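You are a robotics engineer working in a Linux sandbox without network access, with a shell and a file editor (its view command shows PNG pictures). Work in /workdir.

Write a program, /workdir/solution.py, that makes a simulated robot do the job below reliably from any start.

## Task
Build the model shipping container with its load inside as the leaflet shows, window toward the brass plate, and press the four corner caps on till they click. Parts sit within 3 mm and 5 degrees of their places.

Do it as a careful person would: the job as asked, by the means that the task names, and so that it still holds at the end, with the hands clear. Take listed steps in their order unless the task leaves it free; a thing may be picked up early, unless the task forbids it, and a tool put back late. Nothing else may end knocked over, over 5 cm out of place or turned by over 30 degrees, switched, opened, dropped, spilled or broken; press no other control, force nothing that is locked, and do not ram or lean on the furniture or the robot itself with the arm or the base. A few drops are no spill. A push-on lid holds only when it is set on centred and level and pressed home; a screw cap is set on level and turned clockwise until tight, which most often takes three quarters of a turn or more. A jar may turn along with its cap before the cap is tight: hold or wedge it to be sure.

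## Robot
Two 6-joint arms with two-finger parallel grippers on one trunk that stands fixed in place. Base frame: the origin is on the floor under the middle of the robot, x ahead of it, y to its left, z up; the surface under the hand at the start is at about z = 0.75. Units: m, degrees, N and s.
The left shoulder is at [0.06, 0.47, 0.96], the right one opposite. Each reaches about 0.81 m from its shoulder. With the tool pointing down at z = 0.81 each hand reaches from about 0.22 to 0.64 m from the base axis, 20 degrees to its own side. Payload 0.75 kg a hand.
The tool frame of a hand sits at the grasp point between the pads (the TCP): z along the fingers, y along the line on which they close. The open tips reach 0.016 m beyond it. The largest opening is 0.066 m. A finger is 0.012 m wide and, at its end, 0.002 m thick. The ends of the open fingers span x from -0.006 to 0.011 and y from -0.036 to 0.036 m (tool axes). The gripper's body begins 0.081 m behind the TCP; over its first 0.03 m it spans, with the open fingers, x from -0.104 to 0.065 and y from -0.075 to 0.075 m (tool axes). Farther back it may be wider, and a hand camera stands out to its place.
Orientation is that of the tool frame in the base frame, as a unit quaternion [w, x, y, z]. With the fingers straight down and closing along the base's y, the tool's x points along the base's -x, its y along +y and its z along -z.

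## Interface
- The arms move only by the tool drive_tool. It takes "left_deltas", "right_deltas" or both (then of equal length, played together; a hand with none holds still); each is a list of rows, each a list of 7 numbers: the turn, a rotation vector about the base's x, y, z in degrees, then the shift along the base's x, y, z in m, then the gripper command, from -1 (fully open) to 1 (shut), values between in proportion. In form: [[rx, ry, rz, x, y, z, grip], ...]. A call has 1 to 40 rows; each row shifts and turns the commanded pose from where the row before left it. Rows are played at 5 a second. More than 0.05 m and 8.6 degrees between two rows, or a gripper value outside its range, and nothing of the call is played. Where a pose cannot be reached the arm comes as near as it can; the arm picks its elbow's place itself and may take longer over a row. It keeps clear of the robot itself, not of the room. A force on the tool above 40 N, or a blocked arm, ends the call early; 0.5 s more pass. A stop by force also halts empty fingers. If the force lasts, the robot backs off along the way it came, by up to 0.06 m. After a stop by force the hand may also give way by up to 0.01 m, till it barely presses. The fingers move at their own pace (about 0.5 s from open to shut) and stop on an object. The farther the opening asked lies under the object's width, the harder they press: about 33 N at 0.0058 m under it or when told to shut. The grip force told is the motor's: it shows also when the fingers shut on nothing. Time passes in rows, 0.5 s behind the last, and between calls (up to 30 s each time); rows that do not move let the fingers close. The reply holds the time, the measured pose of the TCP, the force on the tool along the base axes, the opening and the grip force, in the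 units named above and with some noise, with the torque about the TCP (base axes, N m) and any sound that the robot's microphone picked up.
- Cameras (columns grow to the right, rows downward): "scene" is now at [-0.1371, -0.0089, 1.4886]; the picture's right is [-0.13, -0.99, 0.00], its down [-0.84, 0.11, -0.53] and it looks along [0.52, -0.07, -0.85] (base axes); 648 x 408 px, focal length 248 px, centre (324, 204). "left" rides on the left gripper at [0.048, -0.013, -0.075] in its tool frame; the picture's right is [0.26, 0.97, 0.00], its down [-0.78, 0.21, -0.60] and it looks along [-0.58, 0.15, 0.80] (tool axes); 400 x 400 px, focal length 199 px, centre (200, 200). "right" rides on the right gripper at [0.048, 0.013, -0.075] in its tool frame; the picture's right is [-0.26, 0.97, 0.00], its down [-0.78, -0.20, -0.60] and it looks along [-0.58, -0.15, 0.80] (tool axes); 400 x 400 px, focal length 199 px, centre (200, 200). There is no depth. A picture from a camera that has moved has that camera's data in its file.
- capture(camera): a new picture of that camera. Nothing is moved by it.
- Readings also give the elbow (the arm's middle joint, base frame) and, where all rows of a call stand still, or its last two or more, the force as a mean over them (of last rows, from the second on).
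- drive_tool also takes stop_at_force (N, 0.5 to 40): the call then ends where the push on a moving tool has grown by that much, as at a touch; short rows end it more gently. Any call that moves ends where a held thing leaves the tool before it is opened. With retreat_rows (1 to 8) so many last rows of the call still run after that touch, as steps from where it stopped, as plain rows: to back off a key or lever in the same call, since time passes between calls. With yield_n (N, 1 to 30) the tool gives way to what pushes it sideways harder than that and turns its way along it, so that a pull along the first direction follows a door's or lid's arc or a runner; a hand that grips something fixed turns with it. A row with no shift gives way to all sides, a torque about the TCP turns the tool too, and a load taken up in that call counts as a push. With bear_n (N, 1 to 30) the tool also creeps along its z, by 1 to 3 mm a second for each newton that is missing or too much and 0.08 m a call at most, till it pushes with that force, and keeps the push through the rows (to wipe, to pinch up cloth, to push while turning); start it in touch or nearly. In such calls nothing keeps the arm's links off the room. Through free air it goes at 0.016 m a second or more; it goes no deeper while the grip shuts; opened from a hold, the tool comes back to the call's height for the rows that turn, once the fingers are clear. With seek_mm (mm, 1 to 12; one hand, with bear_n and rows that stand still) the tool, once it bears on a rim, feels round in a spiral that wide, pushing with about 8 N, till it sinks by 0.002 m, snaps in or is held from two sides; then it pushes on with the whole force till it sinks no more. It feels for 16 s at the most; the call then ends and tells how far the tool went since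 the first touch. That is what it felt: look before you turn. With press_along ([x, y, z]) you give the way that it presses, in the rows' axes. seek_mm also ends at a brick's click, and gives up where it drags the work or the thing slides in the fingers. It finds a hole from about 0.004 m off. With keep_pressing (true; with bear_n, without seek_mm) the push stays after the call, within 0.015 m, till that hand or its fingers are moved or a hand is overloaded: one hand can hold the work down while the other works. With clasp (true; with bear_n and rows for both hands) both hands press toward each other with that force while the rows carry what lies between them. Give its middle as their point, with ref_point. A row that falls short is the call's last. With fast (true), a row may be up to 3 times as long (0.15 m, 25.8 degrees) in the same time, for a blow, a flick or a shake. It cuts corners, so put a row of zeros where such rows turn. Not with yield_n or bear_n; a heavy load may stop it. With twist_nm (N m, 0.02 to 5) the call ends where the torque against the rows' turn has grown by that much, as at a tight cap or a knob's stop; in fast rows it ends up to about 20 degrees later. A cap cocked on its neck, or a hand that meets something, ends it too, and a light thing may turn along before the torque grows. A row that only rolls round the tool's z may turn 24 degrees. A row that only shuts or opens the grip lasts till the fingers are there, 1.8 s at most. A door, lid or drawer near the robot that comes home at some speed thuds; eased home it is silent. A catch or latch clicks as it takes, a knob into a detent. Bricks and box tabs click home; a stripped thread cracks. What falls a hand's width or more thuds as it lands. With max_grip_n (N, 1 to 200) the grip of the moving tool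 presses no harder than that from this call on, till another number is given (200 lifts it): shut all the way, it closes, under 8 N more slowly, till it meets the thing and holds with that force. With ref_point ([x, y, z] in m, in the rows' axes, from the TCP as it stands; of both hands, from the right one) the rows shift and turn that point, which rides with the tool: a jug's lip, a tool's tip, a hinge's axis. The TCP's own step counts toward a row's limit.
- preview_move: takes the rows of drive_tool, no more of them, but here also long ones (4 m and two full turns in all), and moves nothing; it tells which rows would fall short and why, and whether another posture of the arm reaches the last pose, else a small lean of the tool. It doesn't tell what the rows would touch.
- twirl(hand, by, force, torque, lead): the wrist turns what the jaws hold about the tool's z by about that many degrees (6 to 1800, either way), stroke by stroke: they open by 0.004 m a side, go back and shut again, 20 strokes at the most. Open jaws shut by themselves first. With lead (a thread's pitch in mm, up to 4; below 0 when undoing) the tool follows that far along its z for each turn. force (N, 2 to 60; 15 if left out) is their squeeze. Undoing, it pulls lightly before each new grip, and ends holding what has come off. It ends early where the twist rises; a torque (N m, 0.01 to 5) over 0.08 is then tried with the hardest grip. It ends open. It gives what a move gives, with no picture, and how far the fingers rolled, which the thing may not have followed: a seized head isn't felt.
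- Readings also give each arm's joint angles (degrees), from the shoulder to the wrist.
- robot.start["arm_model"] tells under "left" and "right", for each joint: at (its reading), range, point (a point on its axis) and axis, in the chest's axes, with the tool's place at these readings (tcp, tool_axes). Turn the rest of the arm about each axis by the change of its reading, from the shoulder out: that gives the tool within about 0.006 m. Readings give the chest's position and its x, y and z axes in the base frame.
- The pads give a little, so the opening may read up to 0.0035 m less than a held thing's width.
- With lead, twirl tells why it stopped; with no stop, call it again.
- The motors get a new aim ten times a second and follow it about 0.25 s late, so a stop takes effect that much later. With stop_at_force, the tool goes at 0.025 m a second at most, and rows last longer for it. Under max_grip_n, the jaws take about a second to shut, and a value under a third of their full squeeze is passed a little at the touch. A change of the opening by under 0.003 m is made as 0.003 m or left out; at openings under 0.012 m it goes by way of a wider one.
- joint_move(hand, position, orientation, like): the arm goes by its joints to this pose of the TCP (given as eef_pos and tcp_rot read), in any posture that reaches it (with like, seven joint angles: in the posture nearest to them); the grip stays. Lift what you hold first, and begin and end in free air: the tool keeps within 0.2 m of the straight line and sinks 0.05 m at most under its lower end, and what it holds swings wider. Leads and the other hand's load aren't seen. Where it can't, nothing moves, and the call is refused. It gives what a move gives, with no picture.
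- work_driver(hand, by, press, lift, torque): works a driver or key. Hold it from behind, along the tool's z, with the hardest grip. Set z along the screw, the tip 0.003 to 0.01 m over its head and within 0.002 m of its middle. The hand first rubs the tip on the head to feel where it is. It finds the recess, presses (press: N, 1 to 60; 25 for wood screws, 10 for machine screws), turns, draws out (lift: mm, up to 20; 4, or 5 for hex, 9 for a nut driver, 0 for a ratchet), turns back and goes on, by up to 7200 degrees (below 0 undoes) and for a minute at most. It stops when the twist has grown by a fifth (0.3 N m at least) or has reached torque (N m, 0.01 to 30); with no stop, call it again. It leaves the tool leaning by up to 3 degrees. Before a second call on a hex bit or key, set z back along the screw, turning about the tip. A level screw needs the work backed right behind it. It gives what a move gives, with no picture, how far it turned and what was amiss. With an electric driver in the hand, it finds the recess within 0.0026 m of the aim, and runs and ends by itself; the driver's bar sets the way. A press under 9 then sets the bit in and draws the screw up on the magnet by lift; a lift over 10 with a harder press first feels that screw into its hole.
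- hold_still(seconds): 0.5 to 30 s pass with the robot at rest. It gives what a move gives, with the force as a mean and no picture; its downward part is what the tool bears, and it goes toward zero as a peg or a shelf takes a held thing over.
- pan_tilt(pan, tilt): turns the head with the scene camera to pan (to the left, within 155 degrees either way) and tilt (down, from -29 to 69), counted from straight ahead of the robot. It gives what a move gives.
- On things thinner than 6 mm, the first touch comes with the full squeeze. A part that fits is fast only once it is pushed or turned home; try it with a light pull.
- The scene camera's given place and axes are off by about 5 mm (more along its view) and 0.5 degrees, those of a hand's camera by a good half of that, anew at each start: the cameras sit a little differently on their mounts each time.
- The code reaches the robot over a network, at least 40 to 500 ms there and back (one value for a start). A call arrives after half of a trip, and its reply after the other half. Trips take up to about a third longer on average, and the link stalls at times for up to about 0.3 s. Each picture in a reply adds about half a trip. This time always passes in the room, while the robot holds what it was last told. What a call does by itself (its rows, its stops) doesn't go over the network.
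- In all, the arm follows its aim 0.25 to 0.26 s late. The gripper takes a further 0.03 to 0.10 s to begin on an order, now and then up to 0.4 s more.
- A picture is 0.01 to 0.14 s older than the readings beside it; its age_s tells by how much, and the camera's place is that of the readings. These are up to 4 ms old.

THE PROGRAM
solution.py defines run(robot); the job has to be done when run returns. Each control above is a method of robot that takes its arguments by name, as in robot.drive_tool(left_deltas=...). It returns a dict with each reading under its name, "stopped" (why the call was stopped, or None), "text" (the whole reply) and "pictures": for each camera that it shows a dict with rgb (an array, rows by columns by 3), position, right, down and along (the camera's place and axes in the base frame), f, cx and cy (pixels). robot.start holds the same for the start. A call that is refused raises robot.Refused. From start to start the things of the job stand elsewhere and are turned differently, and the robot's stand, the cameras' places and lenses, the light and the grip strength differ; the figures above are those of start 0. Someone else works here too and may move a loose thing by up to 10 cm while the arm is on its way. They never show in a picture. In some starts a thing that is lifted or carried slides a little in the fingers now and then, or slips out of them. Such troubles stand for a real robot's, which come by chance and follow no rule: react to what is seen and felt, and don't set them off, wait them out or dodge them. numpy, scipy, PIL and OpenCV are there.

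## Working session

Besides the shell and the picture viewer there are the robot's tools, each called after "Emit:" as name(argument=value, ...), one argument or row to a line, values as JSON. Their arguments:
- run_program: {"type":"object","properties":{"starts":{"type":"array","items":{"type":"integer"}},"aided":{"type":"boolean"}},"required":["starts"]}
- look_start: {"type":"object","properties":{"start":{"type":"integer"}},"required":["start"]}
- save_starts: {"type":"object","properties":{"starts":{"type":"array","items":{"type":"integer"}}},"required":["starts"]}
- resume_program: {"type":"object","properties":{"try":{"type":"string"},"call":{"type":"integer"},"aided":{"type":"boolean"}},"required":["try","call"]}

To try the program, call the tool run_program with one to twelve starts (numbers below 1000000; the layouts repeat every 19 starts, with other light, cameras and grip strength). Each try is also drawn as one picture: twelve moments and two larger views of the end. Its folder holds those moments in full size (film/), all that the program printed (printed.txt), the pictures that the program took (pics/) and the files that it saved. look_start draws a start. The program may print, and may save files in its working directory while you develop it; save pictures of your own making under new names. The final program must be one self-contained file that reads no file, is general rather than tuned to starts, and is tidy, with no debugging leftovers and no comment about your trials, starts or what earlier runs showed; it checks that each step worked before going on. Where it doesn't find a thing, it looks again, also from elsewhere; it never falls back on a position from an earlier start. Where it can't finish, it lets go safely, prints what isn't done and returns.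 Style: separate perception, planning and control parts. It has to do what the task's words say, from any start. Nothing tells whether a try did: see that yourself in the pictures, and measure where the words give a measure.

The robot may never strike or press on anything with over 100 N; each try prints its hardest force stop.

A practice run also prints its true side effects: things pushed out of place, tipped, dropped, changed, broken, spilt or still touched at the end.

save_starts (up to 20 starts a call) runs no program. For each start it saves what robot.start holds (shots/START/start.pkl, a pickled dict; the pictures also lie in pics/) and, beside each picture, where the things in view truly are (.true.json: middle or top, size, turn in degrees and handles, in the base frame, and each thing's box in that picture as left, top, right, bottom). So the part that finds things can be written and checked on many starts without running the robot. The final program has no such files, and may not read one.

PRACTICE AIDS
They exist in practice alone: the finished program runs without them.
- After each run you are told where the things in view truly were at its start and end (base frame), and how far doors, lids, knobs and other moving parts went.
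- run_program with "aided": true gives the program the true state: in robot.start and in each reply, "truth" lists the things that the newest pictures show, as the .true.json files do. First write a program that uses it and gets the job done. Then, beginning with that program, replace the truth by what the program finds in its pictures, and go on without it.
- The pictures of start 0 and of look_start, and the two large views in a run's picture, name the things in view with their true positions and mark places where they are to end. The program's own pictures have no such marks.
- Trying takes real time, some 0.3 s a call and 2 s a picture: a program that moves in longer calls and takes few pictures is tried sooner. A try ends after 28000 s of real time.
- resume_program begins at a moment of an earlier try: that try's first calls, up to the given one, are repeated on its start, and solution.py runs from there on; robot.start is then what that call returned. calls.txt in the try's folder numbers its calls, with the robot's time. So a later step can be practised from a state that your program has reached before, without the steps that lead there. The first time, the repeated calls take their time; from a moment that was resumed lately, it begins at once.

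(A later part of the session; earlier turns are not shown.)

```bash
cd /workdir && cat build.sh && wc -l src/*.py && cat src/00_head.py src/10_shape.py
```

```text
#!/bin/bash
# build.sh        -> lib.py (for offline work);  build.sh dev -> solution.py with recorder;  build.sh final -> clean solution.py
cd /workdir; cat src/[0-9]*.py > lib.py
if [ "$1" = dev ]; then cat lib.py dev_tail.py > solution.py; fi
if [ "$1" = final ]; then cp lib.py solution.py; fi
  118 src/00_head.py
  164 src/10_shape.py
   80 src/20_kit.py
   93 src/30_arm.py
  213 src/40_belief.py
  221 src/50_picture.py
   97 src/55_search.py
  113 src/60_sight.py
  191 src/65_find.py
  149 src/70_space.py
  139 src/75_grasp.py
  143 src/78_slide.py
  179 src/80_move.py
 1900 total
"""Builds the model shipping container of the leaflet with two arms.

The file has five parts: geometry (poses, the kit, the arms), perception (pictures, a filter that
calibrates the arms and follows every part, the search for parts), planning (free space, grasps,
paths, where to slide the plinth), control (moves, grips, insertions) and the job itself.
Lengths are in metres and angles in radians unless a name says otherwise.
"""
import contextlib
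import functools
import itertools

import cv2
import numpy as np
from scipy.linalg import block_diag
from scipy.spatial import ConvexHull, cKDTree
from scipy.spatial.transform import Rotation

MM = 1e-3
DEG = np.pi / 180
X, Y, Z = np.eye(3)


class Trouble(Exception):
    """A step did not work out."""


def note(*items):
    pass


# ======================================================================================
# Geometry: poses
# ======================================================================================

def norm(v, axis=None):
    return np.linalg.norm(v, axis=axis)


def unit(v):
    return np.asarray(v, float) / max(norm(v), 1e-12)


def wrap(angle):
    return (angle + np.pi) % (2 * np.pi) - np.pi


def rot(vector):
    return cv2.Rodrigues(np.asarray(vector, float))[0]


def rot_vector(matrix):
    return Rotation.from_matrix(matrix[:3, :3]).as_rotvec()


def pose(position=(0, 0, 0), matrix=None):
    result = np.eye(4)
    result[:3, 3] = position
    if matrix is not None:
        result[:3, :3] = matrix
    return result


def turn(vector):
    return pose(matrix=rot(vector))


def flat_pose(x, y, z, yaw):
    return pose((x, y, z), rot(Z * yaw))


def shifted(frame, shift):
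    """The frame moved by a shift given in the base frame."""
    return pose(frame[:3, 3] + shift, frame[:3, :3])


def inverse(frame):
    return pose(-frame[:3, :3].T @ frame[:3, 3], frame[:3, :3].T)


def apply(frame, points):
    return points @ frame[:3, :3].T + frame[:3, 3]


def yaw_of(frame):
    return np.arctan2(frame[1, 0], frame[0, 0])


def tilt_of(frame):
    return np.arccos(np.clip(frame[2, 2], -1, 1))


def nudge(frame, twist):
    """The frame after a small turn and shift along its own axes."""
    return frame @ pose(twist[3:], rot(twist[:3]))


def twist_between(first, second):
    step = inverse(first) @ second
    return np.r_[rot_vector(step), step[:3, 3]]


def blend(first, second, share):
    return nudge(first, twist_between(first, second) * share)


def adjoint(frame):
    """Maps a twist along the frame's own axes to one in the base frame."""
    x, y, z = frame[:3, 3]
    result = np.zeros((6, 6))
    result[:3, :3] = result[3:, 3:] = frame[:3, :3]
    result[3:, :3] = np.array([[0, -z, y], [z, 0, -x], [-y, x, 0]]) @ frame[:3, :3]
    return result


def turn_onto(source, target):
    """The shortest rotation that takes one direction to another."""
    axis = np.cross(source, target)
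    return rot(unit(axis) * np.arctan2(norm(axis), np.dot(source, target)))


# ======================================================================================
# Geometry: shapes
# ======================================================================================

def block(half_x, half_y, low, high, x=0, y=0):
    """A box in millimetres."""
    return x - half_x, x + half_x, y - half_y, y + half_y, low, high, 1


def hollow(*measures):
    """A box that is cut out of what came before."""
    return block(*measures)[:6] + (0,)


class Shape:
    """A solid of boxes and upright cylinders, with points along the edges that a camera sees.

    Each row of `marks` holds a point, its edge's direction and the normals of the two faces there.
    """

    STEP = 1.5 * MM
    PIECE = 40 * MM

    def __init__(self, blocks=(), cylinders=(), holes=()):
        self.cylinders = np.array(cylinders, float).reshape(-1, 5) * MM
        self.boxes, chains = np.zeros((0, 2, 3)), []
        if len(blocks):
            grid, cells = self._cells(np.array(blocks, float))
            self.boxes = self._boxes(grid, cells) * MM
            chains = [self._line(*crease) for crease in self._creases(grid, cells)]
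        for x, y, radius, low, high in self.cylinders:
            chains += [self._ring(x, y, radius, low, -Z), self._ring(x, y, radius, high, Z)]
        for x, y, radius, z in np.array(holes, float).reshape(-1, 4) * MM:
            chains.append(self._ring(x, y, radius, z, Z if z > 0 else -Z))
        self.marks = np.vstack(chains)
        self.order = np.concatenate([np.arange(len(chain)) - len(chain) // 2 for chain in chains])
        pieces, first = [], 0
        for chain in chains:
            count = 4 if np.ptp(chain[:, 1], axis=0).any() else int(np.ceil(len(chain) * self.STEP / self.PIECE))
            pieces.append(first + np.arange(len(chain)) * count // len(chain))
            first += count
        self.pieces = np.concatenate(pieces)
        self.low, self.high = self.marks[:, 0].min(0), self.marks[:, 0].max(0)
        self.middle, self.radius = (self.low + self.high) / 2, norm(self.high - self.low) / 2
        self.corners = np.array(list(itertools.product(*zip(self.low, self.high))))

    @staticmethod
    def _cells(blocks):
        grid = [np.unique(blocks[:, 2 * a:2 * a + 2].round(5)) for a in range(3)]
        cells = np.zeros([len(g) + 1 for g in grid], int)
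        for row in blocks:
            spans = [np.searchsorted(grid[a], row[2 * a:2 * a + 2].round(5)) + 1 for a in range(3)]
            cells[tuple(slice(*span) for span in spans)] = row[6]
        return grid, cells

    @staticmethod
    def _boxes(grid, cells):
        left, boxes = cells > 0, []
        for low in np.argwhere(left):
            if left[tuple(low)]:
                high = low + 1
                for axis in (2, 1, 0):
                    step = np.eye(3, dtype=int)[axis]
                    while left[tuple(map(slice, low, high + step))].all():
                        high = high + step
                left[tuple(map(slice, low, high))] = False
                boxes.append([[grid[a][end[a] - 1] for a in range(3)] for end in (low, high)])
        return np.array(boxes)

    @staticmethod
    def _creases(grid, cells):
        """The ends of each outer edge, and the normals of its two faces."""
        for a, b, c in ((0, 1, 2), (1, 2, 0), (2, 0, 1)):
            view = cells.transpose(b, c, a)
            outward = [(np.eye(3)[b] * u, np.eye(3)[c] * v) for u in (1, -1) for v in (1, -1)]
            for i, j in np.ndindex(len(grid[b]), len(grid[c])):
                around = view[i:i + 2, j:j + 2].reshape(4, -1)
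                steps = np.diff((around.sum(0) == 1).astype(int))
                for start, end in zip(np.flatnonzero(steps > 0), np.flatnonzero(steps < 0)):
                    ends = np.zeros((2, 3))
                    ends[:, a], ends[:, b], ends[:, c] = grid[a][[start, end]], grid[b][i], grid[c][j]
                    yield (*(ends * MM), *outward[around[:, start + 1].argmax()])

    def _line(self, start, end, first, second):
        count = max(1, int(norm(end - start) / self.STEP))
        marks = np.tile([start, unit(end - start), first, second], (count, 1, 1))
        marks[:, 0] += (np.arange(count)[:, None] + 0.5) / count * (end - start)
        return marks

    def _ring(self, x, y, radius, z, face):
        angles = np.linspace(0, 2 * np.pi, max(12, int(2 * np.pi * radius / self.STEP)), endpoint=False)
        out = np.c_[np.cos(angles), np.sin(angles), 0 * angles]
        return np.stack([(x, y, z) + radius * out, np.cross(Z, out), out, 0 * out + face], 1)

    def _flank(self, cylinder, angle, spread=0.0):
        x, y, radius, low, high = cylinder
        foot = (x, y, 0) + radius * rot(Z * angle)[:, 0]
        return self._line(foot + Z * low, foot + Z * high, *[rot(Z * (angle + d))[:, 0] for d in (-spread, spread)])

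    def edges(self, eye, stride):
        """Every so many marks and their piece numbers, with the cylinders' outlines as the eye sees them."""
        keep = self.order % stride == 0
        marks, pieces = [self.marks[keep]], [self.pieces[keep]]
        for cylinder in self.cylinders:
            dx, dy = eye[:2] - cylinder[:2]
            if np.hypot(dx, dy) > 1.2 * cylinder[2]:
                for sign in (-1, 1):
                    angle = np.arctan2(dy, dx) + sign * np.arccos(cylinder[2] / np.hypot(dx, dy))
                    marks.append(self._flank(cylinder, angle)[stride // 2::stride])
                    pieces.append(np.full(len(marks[-1]), self.pieces[-1] + len(marks)))
        return np.vstack(marks), np.concatenate(pieces)

    def sketch(self, count):
        """About so many marks for any view, and which of them show only as part of the outline."""
        flanks = [self._flank(cylinder, angle, 18 * DEG)
                  for cylinder in self.cylinders for angle in np.arange(10) * 36 * DEG]
        marks = np.vstack([self.marks] + flanks)
        chosen = np.unique((np.arange(count) + 0.5) * len(marks) // count).astype(int)
        return marks[chosen], chosen >= len(self.marks)

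    def filling(self, count, depth):
        """So many points spread through the solid, at least that deep in it."""
        spread = (np.arange(1, 200 * count)[:, None] * [0.8191725, 0.6710436, 0.5497005]) % 1
        points = self.low + spread * (self.high - self.low)
        return points[self.distance(points) < -depth][:count]

    def hides(self, eye, points, margin=0.0):
        """Whether the solid, grown by the margin, lies between the eye and each point."""
        rays = points - eye
        rays[np.abs(rays) < 1e-12] = 1e-12
        least = 0.05 * MM / norm(rays, 1)[:, None]
        hidden = np.zeros(len(points), bool)
        if len(self.boxes):
            enter, leave = 0.0, 1.0
            for a in range(3):
                first = (self.boxes[:, 0, a] - margin - eye[a]) / rays[:, a:a + 1]
                second = (self.boxes[:, 1, a] + margin - eye[a]) / rays[:, a:a + 1]
                enter = np.maximum(enter, np.minimum(first, second))
                leave = np.minimum(leave, np.maximum(first, second))
            hidden |= (leave - enter > least).any(1)
        for x, y, radius, low, high in self.cylinders:
            start = eye[:2] - (x, y)
            a, b = (rays[:, :2] ** 2).sum(1), rays[:, :2] @ start
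            root = np.sqrt(np.maximum(b * b - a * (start @ start - (radius + margin - 0.02 * MM) ** 2), 0))
            first, second = (low - margin - eye[2]) / rays[:, 2], (high + margin - eye[2]) / rays[:, 2]
            enter = np.maximum(np.maximum((-b - root) / a, np.minimum(first, second)), 0)
            leave = np.minimum(np.minimum((-b + root) / a, np.maximum(first, second)), 1)
            hidden |= leave - enter > least[:, 0]
        return hidden

    def distance(self, points):
        """How far each point is from the solid; below zero inside."""
        result = np.full(len(points), np.inf)
        if len(self.boxes):
            out = np.maximum(self.boxes[:, 0] - points[:, None], points[:, None] - self.boxes[:, 1])
            result = (norm(np.maximum(out, 0), 2) + np.minimum(out.max(2), 0)).min(1)
        for x, y, radius, low, high in self.cylinders:
            side = np.hypot(points[:, 0] - x, points[:, 1] - y) - radius
            end = np.maximum(low - points[:, 2], points[:, 2] - high)
            inside = np.minimum(np.maximum(side, end), 0)
            result = np.minimum(result, np.hypot(np.maximum(side, 0), np.maximum(end, 0)) + inside)
        return result
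```

```bash
cd /workdir && cat src/20_kit.py src/30_arm.py
```

```text
# ======================================================================================
# Geometry: the kit. Each origin is the middle of the thing's underside.
# ======================================================================================

TABLE = 0.75
BOARD_TOP = TABLE + 12 * MM
RACK_FLOOR = TABLE + 4 * MM
RODS = [(x, y) for x in (-113, 113) for y in (-43, 43)]
ROD_TOP = 122 * MM


class Kind:
    """One sort of thing: how many there are, their colour and shape, and how they are gripped.

    folds: in how many turns about its axis it looks alike (0 if it is round).
    cue: a colour and a height on the axis where that shows.
    tipped: by how many degrees it may lie tipped over. reversible: whether both ends are alike.
    grip: the height on the axis where the pads take it, and its width there, in millimetres.
    solid: a simpler shape to keep clear of.
    """

    def __init__(self, name, count, colour, folds, shape, grip=(0, 0), cue=None, tipped=(), reversible=False,
                 solid=None):
        self.name, self.count, self.colour, self.folds, self.shape = name, count, colour, folds, shape
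        self.height, self.solid = shape.high[2], solid or shape
        self.grip_height, self.width = np.array(grip) * MM
        self.cue = cue or (colour, self.height / 2)
        self.sketches = {count: shape.sketch(count) for count in (60, 200)}
        self.filling, self.bulk = shape.filling(24, 1 * MM), self.solid.filling(24, 1 * MM)
        self.stances = [self.resting(rot(Y * angle * DEG)) for angle in (0, *tipped)]
        ends = [np.eye(4), pose(Z * self.height, rot(Y * np.pi))][:1 + reversible]
        self.turns = np.array([end @ turn(Z * 2 * np.pi * share / (folds or 24))
                               for end in ends for share in range(folds or 24)])

    def resting(self, matrix):
        """The pose with that rotation in which the thing rests on the origin, its middle above it."""
        middle, lowest = matrix @ self.shape.middle, (self.shape.marks[:, 0] @ matrix[2]).min()
        return pose((-middle[0], -middle[1], -lowest if matrix[2, 2] < 1 else 0), matrix)


def panel(name, colour, half_length, frame=None):
    plate = block(half_length, 1.9, 0, 84)
    shape = Shape([plate, hollow(half_length - frame, 1.9, frame, 84 - frame)] if frame else [plate])
    kind = Kind(name, 1, colour, 2, shape, grip=(72, 3.8), cue=(colour, 80 * MM if frame else 50 * MM),
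                solid=Shape([plate]))
    kind.rack = Shape([block(0.8 * half_length, 2.7, 8, 20, 0, y) for y in (-5.3, 5.3)])
    return kind


PLINTH = Kind("plinth", 1, "plinth", 2, Shape(
    [block(134.6, 65.5, 0.5, 12.7), block(121.9, 51.9, 12.7, 22.7)]
    + [hollow(25.8, 25.8, 17.7, 22.7, x, 0) for x in (-64, 0, 64)]
    + [block(2.85, 2.85, 22.7, 107.4, x, y) for x, y in RODS],
    [(x, y, 2.8, 107.4, 121.5) for x, y in RODS]), cue=("plinth", 18 * MM))
ROD = Kind("rod", 4, "plinth", 4, Shape([block(2.85, 2.85, 22.7, 107.4)]), grip=(44, 5.7))
BOARD = Kind("board", 2, "wood", 2, Shape([block(150, 130, 0, 12)]))
PALLET = Kind("pallet", 3, "wood", 4, Shape([block(24.9, 24.9, 0, 16), hollow(18.85, 18.85, 11, 16)]),
              grip=(13.5, 49.8))
BIN = Kind("bin", 2, "green", 4, Shape(
    [block(18, 18, 0, 4.5), block(21.8, 21.8, 4.5, 33), hollow(18.85, 18.85, 29, 33)]),
    grip=(23, 43.6), tipped=(90, 180))
MARBLE = Kind("marble block", 1, "white", 4, Shape([block(17.8, 17.8, 0, 46)]), grip=(33, 35.6), tipped=(90,),
              reversible=True)
DRUM = Kind("drum", 1, "red", 0, Shape(cylinders=[(0, 0, 17.6, 0, 48)]), grip=(33, 35.2), tipped=(90,),
            reversible=True)
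POST = Kind("post", 4, "blue", 4, Shape(
    [block(8.85, 8.85, 0, 85), hollow(3.4, 3.4, 0, 85)]
    + [hollow(2.6, 2.25, 0, 85, 0, y) for y in (-6.75, 6.75)]
    + [hollow(2.25, 2.6, 0, 85, x, 0) for x in (-6.75, 6.75)]),
    grip=(70, 17.7), tipped=(90,), reversible=True, solid=Shape([block(8.85, 8.85, 0, 85)]))
SHORT_WALL, LONG_WALL = panel("short wall", "blue", 37.4), panel("long wall", "blue", 107.4)
DOOR, WINDOW = panel("door", "ivory", 37.4), panel("window", "sky", 107.4, frame=9)
ROOF = Kind("roof", 1, "blue", 2, Shape(
    [block(122, 52, 0, 4), block(30, 10, 4, 22)], holes=[(x, y, 3.4, 4) for x, y in RODS]),
    grip=(14, 20), cue=("yellow", 14 * MM))
CAP = Kind("cap", 4, "orange", 0, Shape(cylinders=[(0, 0, 8.35, 0, 13.5)]), grip=(8.7, 16.7), tipped=(90,))
WALLS = (SHORT_WALL, LONG_WALL, DOOR, WINDOW)
PARTS = (ROOF, LONG_WALL, WINDOW, SHORT_WALL, BIN, DRUM, POST, DOOR, MARBLE, CAP, PALLET)


# ======================================================================================
# Geometry: the arms
# ======================================================================================

SIDES = {"left": 1, "right": -1}
UPPER_ARM, FOREARM, WRIST_TO_TOOL = np.array([0.06, 0, 0.3]), 0.3, 0.2
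JOINT_RANGE = np.array([[-60, -60, 30, -150, 15, -170], [100, 67, 165, 150, 122, 170]]) * DEG
CAMERA_MOUNT = {"left": pose((0.0482, -0.0127, -0.0744), rot(np.array([-31.15, -23.95, 72.45]) * DEG)),
                "right": pose((0.0482, 0.0127, -0.0744), rot(np.array([-25.69, -33.38, 100.81]) * DEG))}
WIDEST = 66 * MM
PADS = np.array([3, 0, 10]) * MM
# Sections through a finger along the tool's z: height, span in x and thickness, in millimetres.
FINGER = np.array([(16, -2, 8.5, 2), (-10, -8, 14, 8), (-44, -15, 23, 17), (-56, -17, 31, 20), (-72, -18, 28, 20)])


def about(axis, angles):
    """Rotation matrices about one of the three axes."""
    result = np.zeros(np.shape(angles) + (3, 3))
    b, c = (axis + 1) % 3, (axis + 2) % 3
    result[..., axis, axis] = 1
    result[..., b, b] = result[..., c, c] = np.cos(angles)
    result[..., c, b] = np.sin(angles)
    result[..., b, c] = -np.sin(angles)
    return result


class Chain:
    """The links of one arm, from the shoulder to the tool."""

    def __init__(self, side):
        self.side = side
        self.shoulder = np.array([0.06, 0.47 * side, 0.96])

    def forward(self, joints):
        """The tool's pose, and a point on each joint's axis with that axis."""
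        upper = about(2, -self.side * joints[0]) @ about(1, joints[1])
        fore = upper @ about(1, joints[2] - np.pi / 2)
        bend = fore @ about(0, -self.side * joints[3]) @ about(1, joints[4])
        hand = bend @ about(0, -self.side * joints[5]) @ about(1, np.pi / 2)
        elbow = self.shoulder + upper @ UPPER_ARM
        wrist = elbow + FOREARM * fore[:, 0]
        points = np.array([self.shoulder, self.shoulder, elbow, wrist, wrist, wrist])
        axes = np.array([-self.side * Z, upper[:, 1], upper[:, 1], -self.side * fore[:, 0], bend[:, 1],
                         -self.side * bend[:, 0]])
        return pose(wrist + WRIST_TO_TOOL * hand[:, 2], hand), points, axes

    def tool(self, joints):
        return self.forward(joints)[0]

    def jacobian(self, joints):
        """How each joint turns the tool and shifts the TCP, along the base's axes."""
        tool, points, axes = self.forward(joints)
        return np.c_[axes, np.cross(axes, tool[:3, 3] - points)].T

    def fit(self, joints, tool):
        """The joint angles that agree best with two rounded readings: of the joints and of the tool's pose."""
        first, weights = self.tool(joints), np.array([1, 1, 1, 17, 17, 17])
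        error = np.r_[rot_vector(tool @ inverse(first)), (tool - first)[:3, 3]] * weights
        rows = self.jacobian(joints) * weights[:, None]
        return joints + np.linalg.solve(rows.T @ rows + np.eye(6), rows.T @ error)

    def solve(self, tools):
        """The joint angles for one or many tool poses, with the elbow up; a straight arm if too far."""
        wrist = tools[..., :3, 3] - WRIST_TO_TOOL * tools[..., :3, 2] - self.shoulder
        reach, upper, offset = norm(wrist, -1), norm(UPPER_ARM), np.arctan2(UPPER_ARM[2], UPPER_ARM[0])
        azimuth = np.arctan2(wrist[..., 1], wrist[..., 0])
        lift = np.arccos(np.clip((upper ** 2 + reach ** 2 - FOREARM ** 2) / (2 * upper * reach), -1, 1))
        fold = np.arccos(np.clip((reach ** 2 - upper ** 2 - FOREARM ** 2) / (2 * upper * FOREARM), -1, 1))
        shoulder, elbow = offset - np.arcsin(wrist[..., 2] / reach) - lift, fold + np.pi / 2 - offset
        fore = about(2, azimuth) @ about(1, shoulder + elbow - np.pi / 2)
        rest = np.swapaxes(fore, -1, -2) @ tools[..., :3, :3] @ about(1, -np.pi / 2)
        return np.stack([-self.side * azimuth, shoulder, elbow,
                         -self.side * np.arctan2(rest[..., 1, 0], -rest[..., 2, 0]),
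                         np.arccos(np.clip(rest[..., 0, 0], -1, 1)),
                         -self.side * np.arctan2(rest[..., 0, 1], rest[..., 0, 2])], -1)


def finger_corners(opening):
    """The corners of each of the two fingers, in the tool's frame."""
    corners = np.array([(x, y, z) for z, *span, thickness in FINGER for x in span for y in (0, thickness)]) * MM
    return [(corners + Y * opening / 2) * (1, sign, 1) for sign in (1, -1)]


@functools.lru_cache(maxsize=None)
def gripper_shape(opening):
    """The gripper as the other arm meets and sees it, at an opening in whole millimetres."""
    return Shape([block(9, opening / 2 + 7, -25, 16, 3), block(20, opening / 2 + 18, -70, -25, 4),
                  block(20, 75, -105, -70, 2), block(86, 28, -130, -70, -18)], [(0, 0, 42, -240, -105)])


FOREARM_SHAPE = Shape(cylinders=[(0, 0, 38, 0, 330)])
```

```bash
cd /workdir && cat src/40_belief.py src/50_picture.py
```

```text
# ======================================================================================
# Perception: one Kalman filter over the arms' errors, the cameras' mounts and all things
# ======================================================================================

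def spread(tilt, yaw, across, up):
    """Standard deviations for the six entries of a twist, from degrees and millimetres."""
    return np.array([tilt * DEG, tilt * DEG, yaw * DEG, across * MM, across * MM, up * MM])


class Frame:
    """A pose relative to a parent frame (None is the base), with its six entries in the filter."""

    def __init__(self, parent, local):
        self.parent, self.local, self.slot = parent, local, None

    @property
    def pose(self):
        return self.local if self.parent is None else self.parent.pose @ self.local

    def jacobian(self, size):
        """How the filter's entries move this frame, as a twist in the base frame."""
        result = np.zeros((6, size)) if self.parent is None else self.parent.jacobian(size)
        result[:, self.slot] += adjoint(self.pose)
        return result

    def state(self):
        return self.local

    def correct(self, start, change):
        self.local = nudge(start, change)


class Thing(Frame):
    def __init__(self, kind, local):
        super().__init__(None, local)
        self.kind, self.shape, self.solid = kind, kind.shape, kind.solid

    @property
    def middle(self):
        return apply(self.pose, self.shape.middle)


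class Fixture:
    """Something in the way that is not measured."""

    def __init__(self, shape, place):
        self.shape, self.solid, self.pose = shape, shape, place


class Linkage:
    """Where an arm's links put the tool, given the readings and the errors of its joints and base."""

    def __init__(self, chain):
        self.chain, self.joints, self.errors, self.slot = chain, np.zeros(6), np.zeros(9), None

    @property
    def pose(self):
        return self.pose_at(self.joints)

    def pose_at(self, joints):
        return shifted(self.chain.tool(joints + self.errors[:6]), self.errors[6:])

    def joints_for(self, tools):
        tools = np.array(tools)
        tools[..., :3, 3] -= self.errors[6:]
        return self.chain.solve(tools) - self.errors[:6]

    def jacobian(self, size):
        _, points, axes = self.chain.forward(self.joints + self.errors[:6])
        result = np.zeros((6, size))
        result[:, self.slot] = np.c_[np.c_[axes, np.cross(points + self.errors[6:], axes)].T, np.eye(6)[:, 3:]]
        return result

    def state(self):
        return self.errors

    def correct(self, start, change):
        self.errors = start + change


class Hand(Frame):
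    """The true tool frame: the linkage's, but for a small error that changes with the posture."""

    WOBBLE = spread(0.1, 0.1, 0.3, 0.3)

    def __init__(self, name):
        super().__init__(Linkage(Chain(SIDES[name])), np.eye(4))
        self.name, self.opening = name, WIDEST
        self.camera = Frame(self, CAMERA_MOUNT[name])

    def pose_at(self, joints):
        return self.parent.pose_at(joints) @ self.local

    def joints_for(self, tools):
        return self.parent.joints_for(tools @ inverse(self.local))

    def limbs(self):
        elbow, wrist = self.parent.chain.forward(self.parent.joints + self.parent.errors[:6])[1][2:4]
        return [Fixture(gripper_shape(round(self.opening / MM)), self.pose),
                Fixture(FOREARM_SHAPE, pose(wrist, turn_onto(Z, elbow - wrist)))]


class Belief:
    """What is known of the robot and the things, and how well."""

    def __init__(self):
        self.cov, self.members, self.things, self.fixtures = np.zeros((0, 0)), [], [], []
        self.table_sides = np.array([[-1.0, 0, 0.25]])
        self.hands = {name: Hand(name) for name in SIDES}
        for hand in self.hands.values():
            self.enter(hand.parent, np.r_[np.array([1.5, 1.2, 1.2, 2.2, 2.2, 2.2]) * DEG, [1.2 * MM] * 3])
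            self.enter(hand, hand.WOBBLE)
            self.enter(hand.camera, spread(0.35, 0.35, 2.5, 3))

    def enter(self, member, sigmas):
        size = len(self.cov)
        member.slot = slice(size, size + len(sigmas))
        self.cov = np.pad(self.cov, (0, len(sigmas)))
        self.members.append(member)
        self.reset(member, sigmas)
        return member

    def add(self, kind, place, sigmas):
        self.things.append(self.enter(Thing(kind, place), sigmas))
        return self.things[-1]

    def remove(self, thing):
        self.things.remove(thing)
        self.members.remove(thing)
        self.cov = np.delete(np.delete(self.cov, thing.slot, 0), thing.slot, 1)
        for member in self.members:
            if member.slot.start > thing.slot.start:
                member.slot = slice(member.slot.start - 6, member.slot.stop - 6)

    def all(self, kind):
        return [thing for thing in self.things if thing.kind is kind]

    def other(self, hand):
        return next(other for other in self.hands.values() if other is not hand)

    def held(self, hand):
        return next((thing for thing in self.things if thing.parent is hand), None)

    def bodies(self, hand=None):
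        """All things and fixtures, and the arm that this hand may meet."""
        return self.things + self.fixtures + (self.other(hand).limbs() if hand else [])

    def table_room(self, points):
        """How far inside the table's edge each point lies."""
        return -(points[:, :2] @ self.table_sides[:, :2].T + self.table_sides[:, 2]).max(1)

    def reset(self, member, sigmas):
        self.cov[member.slot] = self.cov[:, member.slot] = 0
        self.loosen(member, sigmas)

    def loosen(self, member, sigmas, axes=None):
        """Adds doubt along the member's own axes, or along those of a pose in the base frame."""
        root = np.diag(sigmas) if axes is None else adjoint(inverse(member.pose) @ axes) * sigmas
        self.cov[member.slot, member.slot] += root @ root.T

    def put(self, thing, parent, place, sigmas):
        """Takes the thing to be at that place in the base frame, riding on the parent."""
        thing.parent, thing.local = parent, place if parent is None else inverse(parent.pose) @ place
        self.reset(thing, sigmas)

    def read(self, hand, joints, opening):
        """Takes new readings of an arm; the farther it went, the less is known of its wobble."""
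        kept = np.exp(-norm((joints - hand.parent.joints) * [5, 5, 4, 2, 2, 1.5]))
        hand.parent.joints, hand.opening = joints, opening
        hand.local = blend(np.eye(4), hand.local, kept)
        self.cov[hand.slot] *= kept
        self.cov[:, hand.slot] *= kept
        self.loosen(hand, hand.WOBBLE * np.sqrt(1 - kept ** 2))

    def relation(self, frame, other):
        """How the filter's entries move the frame against another, as a twist along its own axes."""
        size = len(self.cov)
        return adjoint(inverse(frame.pose)) @ (frame.jacobian(size) - (other.jacobian(size) if other else 0))

    def doubt(self, frame, other):
        rows = self.relation(frame, other)
        return rows @ self.cov @ rows.T

    def update(self, camera, measure, rounds, hints=()):
        """An iterated update. measure(round) gives (thing, information, pull) against the camera.

        Hints are (thing, twist) pairs: where a search found things, for the first round to start from.
        """
        starts, change = [member.state() for member in self.members], np.zeros(len(self.cov))
        shrink = 0
        for step in range(-1 if hints else 0, rounds):
            firm = np.diag(spread(0.3, 0.3, 0.3, 0.3) ** -2)
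            found = [(thing, firm, firm @ twist) for thing, twist in hints] if step < 0 else measure(step)
            if not found:
                break
            rows = np.vstack([self.relation(thing, camera) for thing, _, _ in found])
            information = block_diag(*[item[1] for item in found])
            pull = np.concatenate([item[2] for item in found]) + information @ rows @ change
            reach = self.cov @ rows.T
            gain = reach @ np.linalg.inv(np.eye(len(rows)) + information @ rows @ reach)
            change, shrink = gain @ pull, gain @ information @ reach.T
            for member, start in zip(self.members, starts):
                member.correct(start, change[member.slot])
        self.cov = self.cov - shrink
        self.cov = (self.cov + self.cov.T) / 2

    def pin(self, thing, place, sigmas, against=None):
        """Takes it as measured that the thing is at that place, with these errors along the base's axes."""
        axes = block_diag(place[:3, :3], place[:3, :3])
        information = axes.T @ np.diag(sigmas ** -2.0) @ axes
        self.update(against, lambda step: [(thing, information, information @ twist_between(thing.pose, place))], 2)


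# ======================================================================================
# Perception: pictures
# ======================================================================================

def convex_hides(corners, eye, points, margin):
    """Whether the hull of the corners, grown by the margin, lies between the eye and each point."""
    planes = ConvexHull(corners).equations
    height, slope = planes[:, :3] @ eye + planes[:, 3] - margin, (points - eye) @ planes[:, :3].T
    crossing = -height / np.where(np.abs(slope) < 1e-12, 1e-12, slope)
    enter = np.where(slope < 0, crossing, 0).max(1)
    return np.where(slope >= 0, crossing, 1).min(1).clip(max=1) > np.maximum(enter, 0)


def shrunk(image, size):
    return cv2.erode(image, np.ones((size, size), np.uint8), borderValue=0)


class Picture:
    """One picture with the frame of its camera, its edges and its colours."""

    # For each colour: the middle and the spread of log(red/green), log(blue/green) and log(brightness),
    # all counted from those of the table top.
    COLOURS = {
        "table": ((0, 0.03, 0), (0.05, 0.08, 0.55)),
        "wood": ((0.19, -0.25, -0.2), (0.05, 0.1, 0.5)),
        "plinth": ((0.17, -0.05, -0.8), (0.15, 0.15, 0.45)),
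        "green": ((-0.75, -0.4, -0.5), (0.3, 0.2, 0.8)),
        "red": ((1.15, 0, -0.2), (0.3, 0.18, 0.7)),
        "orange": ((0.7, -0.7, 0.05), (0.2, 0.35, 0.3)),
        "blue": ((-0.28, 0.55, -0.7), (0.25, 0.17, 0.8)),
        "sky": ((-0.16, 0.25, 0), (0.09, 0.07, 0.45)),
        "white": ((0.01, 0.11, 0.1), (0.04, 0.045, 0.35)),
        "ivory": ((0.09, 0.03, -0.1), (0.045, 0.06, 0.45)),
        "yellow": ((0.22, -1.2, -0.1), (0.12, 0.45, 0.8)),
    }

    def __init__(self, data, camera, hand=None):
        self.rgb, self.camera, self.hand = np.asarray(data["rgb"], np.uint8), camera, hand
        self.focal, self.centre = data["f"], np.array([data["cx"], data["cy"]]) - 0.55
        self.size = np.array(self.rgb.shape[1::-1])
        self.fingers, self.cache, self.white, self.mount = [], {}, None, np.eye(4)
        self.pose, self.free = camera.pose, shrunk(np.ones(self.rgb.shape[:2], np.uint8), 7)
        if hand:
            self.joints, self.opening = hand.parent.joints, hand.opening
            self.mask_fingers()

    def mask_fingers(self):
        """Marks what the fingers hide, anew whenever the camera's mount is known better."""
        if self.hand and norm(self.mount[:3, 3] - self.camera.local[:3, 3]) > 0.5 * MM:
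            self.mount, self.cache = self.camera.local, {}
            self.fingers = [apply(inverse(self.mount), corners) for corners in finger_corners(self.opening)]
            free = np.ones(self.rgb.shape[:2], np.uint8)
            for corners in self.fingers:
                cv2.fillConvexPoly(free, cv2.convexHull(np.int32(self.pixels(corners).clip(-9000, 9000))), 0)
            self.free = shrunk(free, 7)

    def pixels(self, seen):
        """The pixels of points given in the camera's frame."""
        return self.focal * seen[..., :2] / np.maximum(seen[..., 2:], 2 * MM) + self.centre

    def project(self, points):
        return self.pixels(apply(inverse(self.pose), points))

    def covers(self, middles, radius):
        """Whether balls of that radius reach into the picture, near enough to be made out."""
        seen = apply(inverse(self.pose), middles)
        inside = (np.abs(seen[:, :2]) < seen[:, 2:] * self.size / 2 / self.focal + radius).all(1)
        return inside & (norm(seen, 1) < (0.45 + radius if self.hand else 2))

    def lookup(self, image, points):
        """An image's values at the pixels of these points of the base frame, and whether each is in view."""
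        column, row = np.int32(self.project(points) + 0.5).clip(0, self.size - 1).T
        return image[row, column], self.free[row, column]

    def shows(self, points):
        return self.covers(points, 0) * self.lookup(self.free, points)[1].astype(float)

    def cached(self, key, make):
        """An image that is made once and kept in whole hundredths."""
        if key not in self.cache:
            self.cache[key] = np.int8(np.rint(100 * make()).clip(-127, 127))
        return self.cache[key]

    @functools.lru_cache(maxsize=2)
    def smooth(self):
        return cv2.GaussianBlur(np.float32(self.rgb) / 255, (0, 0), 0.6)

    @functools.lru_cache(maxsize=2)
    def tints(self):
        logs = np.log(self.smooth() + 0.02)
        return np.dstack([logs[..., 0] - logs[..., 1], logs[..., 2] - logs[..., 1],
                          np.maximum(np.maximum(logs[..., 0], logs[..., 1]), logs[..., 2])])

    def table_tint(self):
        """The tint of the table top: the commonest pale colour where the table should be."""
        grid = np.mgrid[0.28:0.62:0.008, -0.45:0.45:0.008, TABLE:TABLE + 1].reshape(3, -1).T
        tints, seen = self.lookup(self.tints(), grid)
        tints = tints[(seen > 0) & (np.abs(tints[:, :2] + 0.08) < 0.25).all(1) & (tints[:, 2] > -1.3)]
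        if len(tints) < 60:
            return None
        near = cKDTree(tints[:, :2]).query_ball_point(tints[::5, :2], 0.03)
        return np.median(tints[max(near, key=len)], 0)

    def colour(self, name):
        """How well each pixel fits the colour, from 0 to 100."""
        def make():
            middle, width = np.float32(self.COLOURS[name])
            away = ((self.tints() - np.float32(self.white + middle)) / width) ** 2 @ np.float32([1, 1, 1]) / 3
            return 1 / (1 + away * away * away)
        return self.cached(name, make)

    def ridges(self, blur):
        """Thin edges as doubled directions, so that both senses of an edge add up, blurred by so many pixels."""
        def thin():
            image = np.sqrt(self.smooth())
            dx, dy = cv2.Sobel(image, -1, 1, 0) / 8, cv2.Sobel(image, -1, 0, 1) / 8
            field = np.dstack([(dy * dy - dx * dx).sum(2), -2 * (dx * dy).sum(2)])
            power = norm(field, 2) + 1e-9
            crest = power / cv2.dilate(power, np.ones((3, 3), np.uint8))
            return field * (crest * self.free / (power + 0.02 ** 2))[..., None]

        def blurred():
            return cv2.GaussianBlur(np.float32(self.cached("thin", thin)), (0, 0), blur) * (0.5 + blur) / 100
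        return self.cached(blur, blurred)

    def profiles(self, pixels, normals, reach):
        """The contrast across edges, in half pixels out to the reach on either side."""
        steps = np.arange(-reach - 1, reach + 1.1, 0.5)
        across = pixels[:, None] + steps[:, None] * normals[:, None]
        colours = 0
        for along in (-1.5, 0, 1.5):
            spots = np.float32(across + along * normals[:, None, ::-1] * (1, -1))
            colours = colours + cv2.remap(self.smooth(), spots, None, cv2.INTER_CUBIC) / 3
        return steps[1:-1], norm(colours[:, 2:] - colours[:, :-2], 2), colours.mean((1, 2))


class Trace:
    """The visible edge points of a thing in a picture, and how far from them the picture's edges lie."""

    def __init__(self, picture, thing, others):
        self.picture, self.thing = picture, thing
        place, shape = thing.pose, thing.shape
        eye = apply(inverse(place), picture.pose[:3, 3])
        pixel = max(norm(eye - shape.middle) - shape.radius / 2, 0.05) / picture.focal
        marks, pieces = shape.edges(eye, int(np.clip(round(4 * pixel / shape.STEP), 1, 8)))
        self.points, self.tangents, self.pieces = marks[:, 0], marks[:, 1], pieces
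        self.locate()
        self.keep((self.seen[:, 2] > 0.02) & (self.length > 0.2)
                  & (np.abs(self.pixels - picture.size / 2) < picture.size / 2 - 6).all(1))
        self.keep(~shape.hides(eye, self.points))
        for corners in picture.fingers:
            margin = 0.3 * MM if thing.parent is picture.hand else 1.5 * MM
            self.keep(~convex_hides(corners, np.zeros(3), self.seen, margin))
        for other in others:
            if other is not thing and len(self.points):
                back = inverse(other.pose) @ place
                there, points = apply(back, eye), apply(back, self.points)
                if self.passes(there - other.shape.middle, points - there, other.shape.radius):
                    self.keep(~other.shape.hides(there, points, -0.5 * MM))
        self.crowded = np.zeros(len(self.points))
        self.fit, self.pixel = 0.0, pixel

    @staticmethod
    def passes(start, rays, radius):
        share = (-(rays @ start) / (rays ** 2).sum(1)).clip(0, 1)
        return (norm(start + share[:, None] * rays, 1) < radius + 2 * MM).any()

    def keep(self, chosen):
        for name in ("points", "tangents", "pieces", "seen", "pixels", "normals", "length", "rows"):
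            setattr(self, name, getattr(self, name)[chosen])

    def locate(self):
        """Projects the points, and works out how a twist of the thing moves them across their edges."""
        view = inverse(self.picture.pose) @ self.thing.pose
        self.seen = apply(view, self.points)
        depth = np.maximum(self.seen[:, 2:], 2 * MM)
        slopes, along = self.seen[:, :2] / depth, self.tangents @ view[:3, :3].T
        along = along[:, :2] - slopes * along[:, 2:]
        self.length = norm(along, 1) + 1e-9
        self.pixels = self.picture.pixels(self.seen)
        self.normals = along[:, ::-1] * (-1, 1) / self.length[:, None]
        pull = np.c_[self.normals, -(self.normals * slopes).sum(1)] @ view[:3, :3] * self.picture.focal / depth
        self.rows = np.c_[np.cross(self.points, pull), pull]

    def match(self, reach):
        """The offset to the best edge within reach of each point, and how clear that edge is."""
        steps, contrast, level = self.picture.profiles(self.pixels, self.normals, reach)
        clear = contrast / (0.02 + 0.06 * level[:, None])
        peak = (contrast[:, 1:-1] >= contrast[:, :-2]) & (contrast[:, 1:-1] > contrast[:, 2:])
        merit = peak * np.minimum(clear[:, 1:-1], 2) * np.exp(-1.4 * (steps[1:-1] / reach) ** 2)
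        best, each = merit.argmax(1) + 1, np.arange(len(merit))
        before, top, after = (contrast[each, best + shift] for shift in (-1, 0, 1))
        offsets = steps[best] + 0.25 * np.clip((after - before) / np.maximum(2 * top - before - after, 1e-9), -1, 1)
        return offsets, peak.any(1) * np.clip(1.5 * clear[each, best] - 0.5, 0, 1)

    def measure(self, reach):
        """The information on the thing's twist, and the pull on it. Points of one piece share an error."""
        self.locate()
        self.offsets, self.clarity = self.match(reach)
        self.fit = np.mean(self.clarity * (np.abs(self.offsets) < 0.8 + 0.3 * MM / self.pixel))
        weights = self.clarity / (1 + (self.offsets / (0.3 * reach)) ** 2) ** 2 / 0.4 ** 2
        members = self.pieces == np.unique(self.pieces)[:, None]
        shared = 0.2 ** 2 + (0.12 * MM / self.pixel) ** 2 + 0.8 ** 2 * (members @ self.crowded) / members.sum(1)
        totals = (members * weights) @ np.c_[self.rows, self.offsets]
        both = self.rows.T @ (weights[:, None] * np.c_[self.rows, self.offsets])
        both -= totals[:, :6].T @ (totals / (members @ weights + 1 / shared)[:, None])
        return self.thing, both[:, :6], both[:, 6]


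def mark_crowded(traces):
    """Marks points that have a parallel edge so near that the two blur together."""
    pixels, normals = (np.vstack([getattr(trace, name) for trace in traces]) for name in ("pixels", "normals"))
    first, second = cKDTree(pixels).query_pairs(4.0, output_type="ndarray").T
    gap = np.abs(((pixels[first] - pixels[second]) * normals[first]).sum(1))
    near = (np.abs((normals[first] * normals[second]).sum(1)) > 0.95) & (gap > 0.5) & (gap < 2.8)
    crowded = np.zeros(len(pixels))
    crowded[first[near]] = crowded[second[near]] = 1
    for trace, part in zip(traces, np.split(crowded, np.cumsum([len(trace.points) for trace in traces]))):
        trace.crowded = part
```

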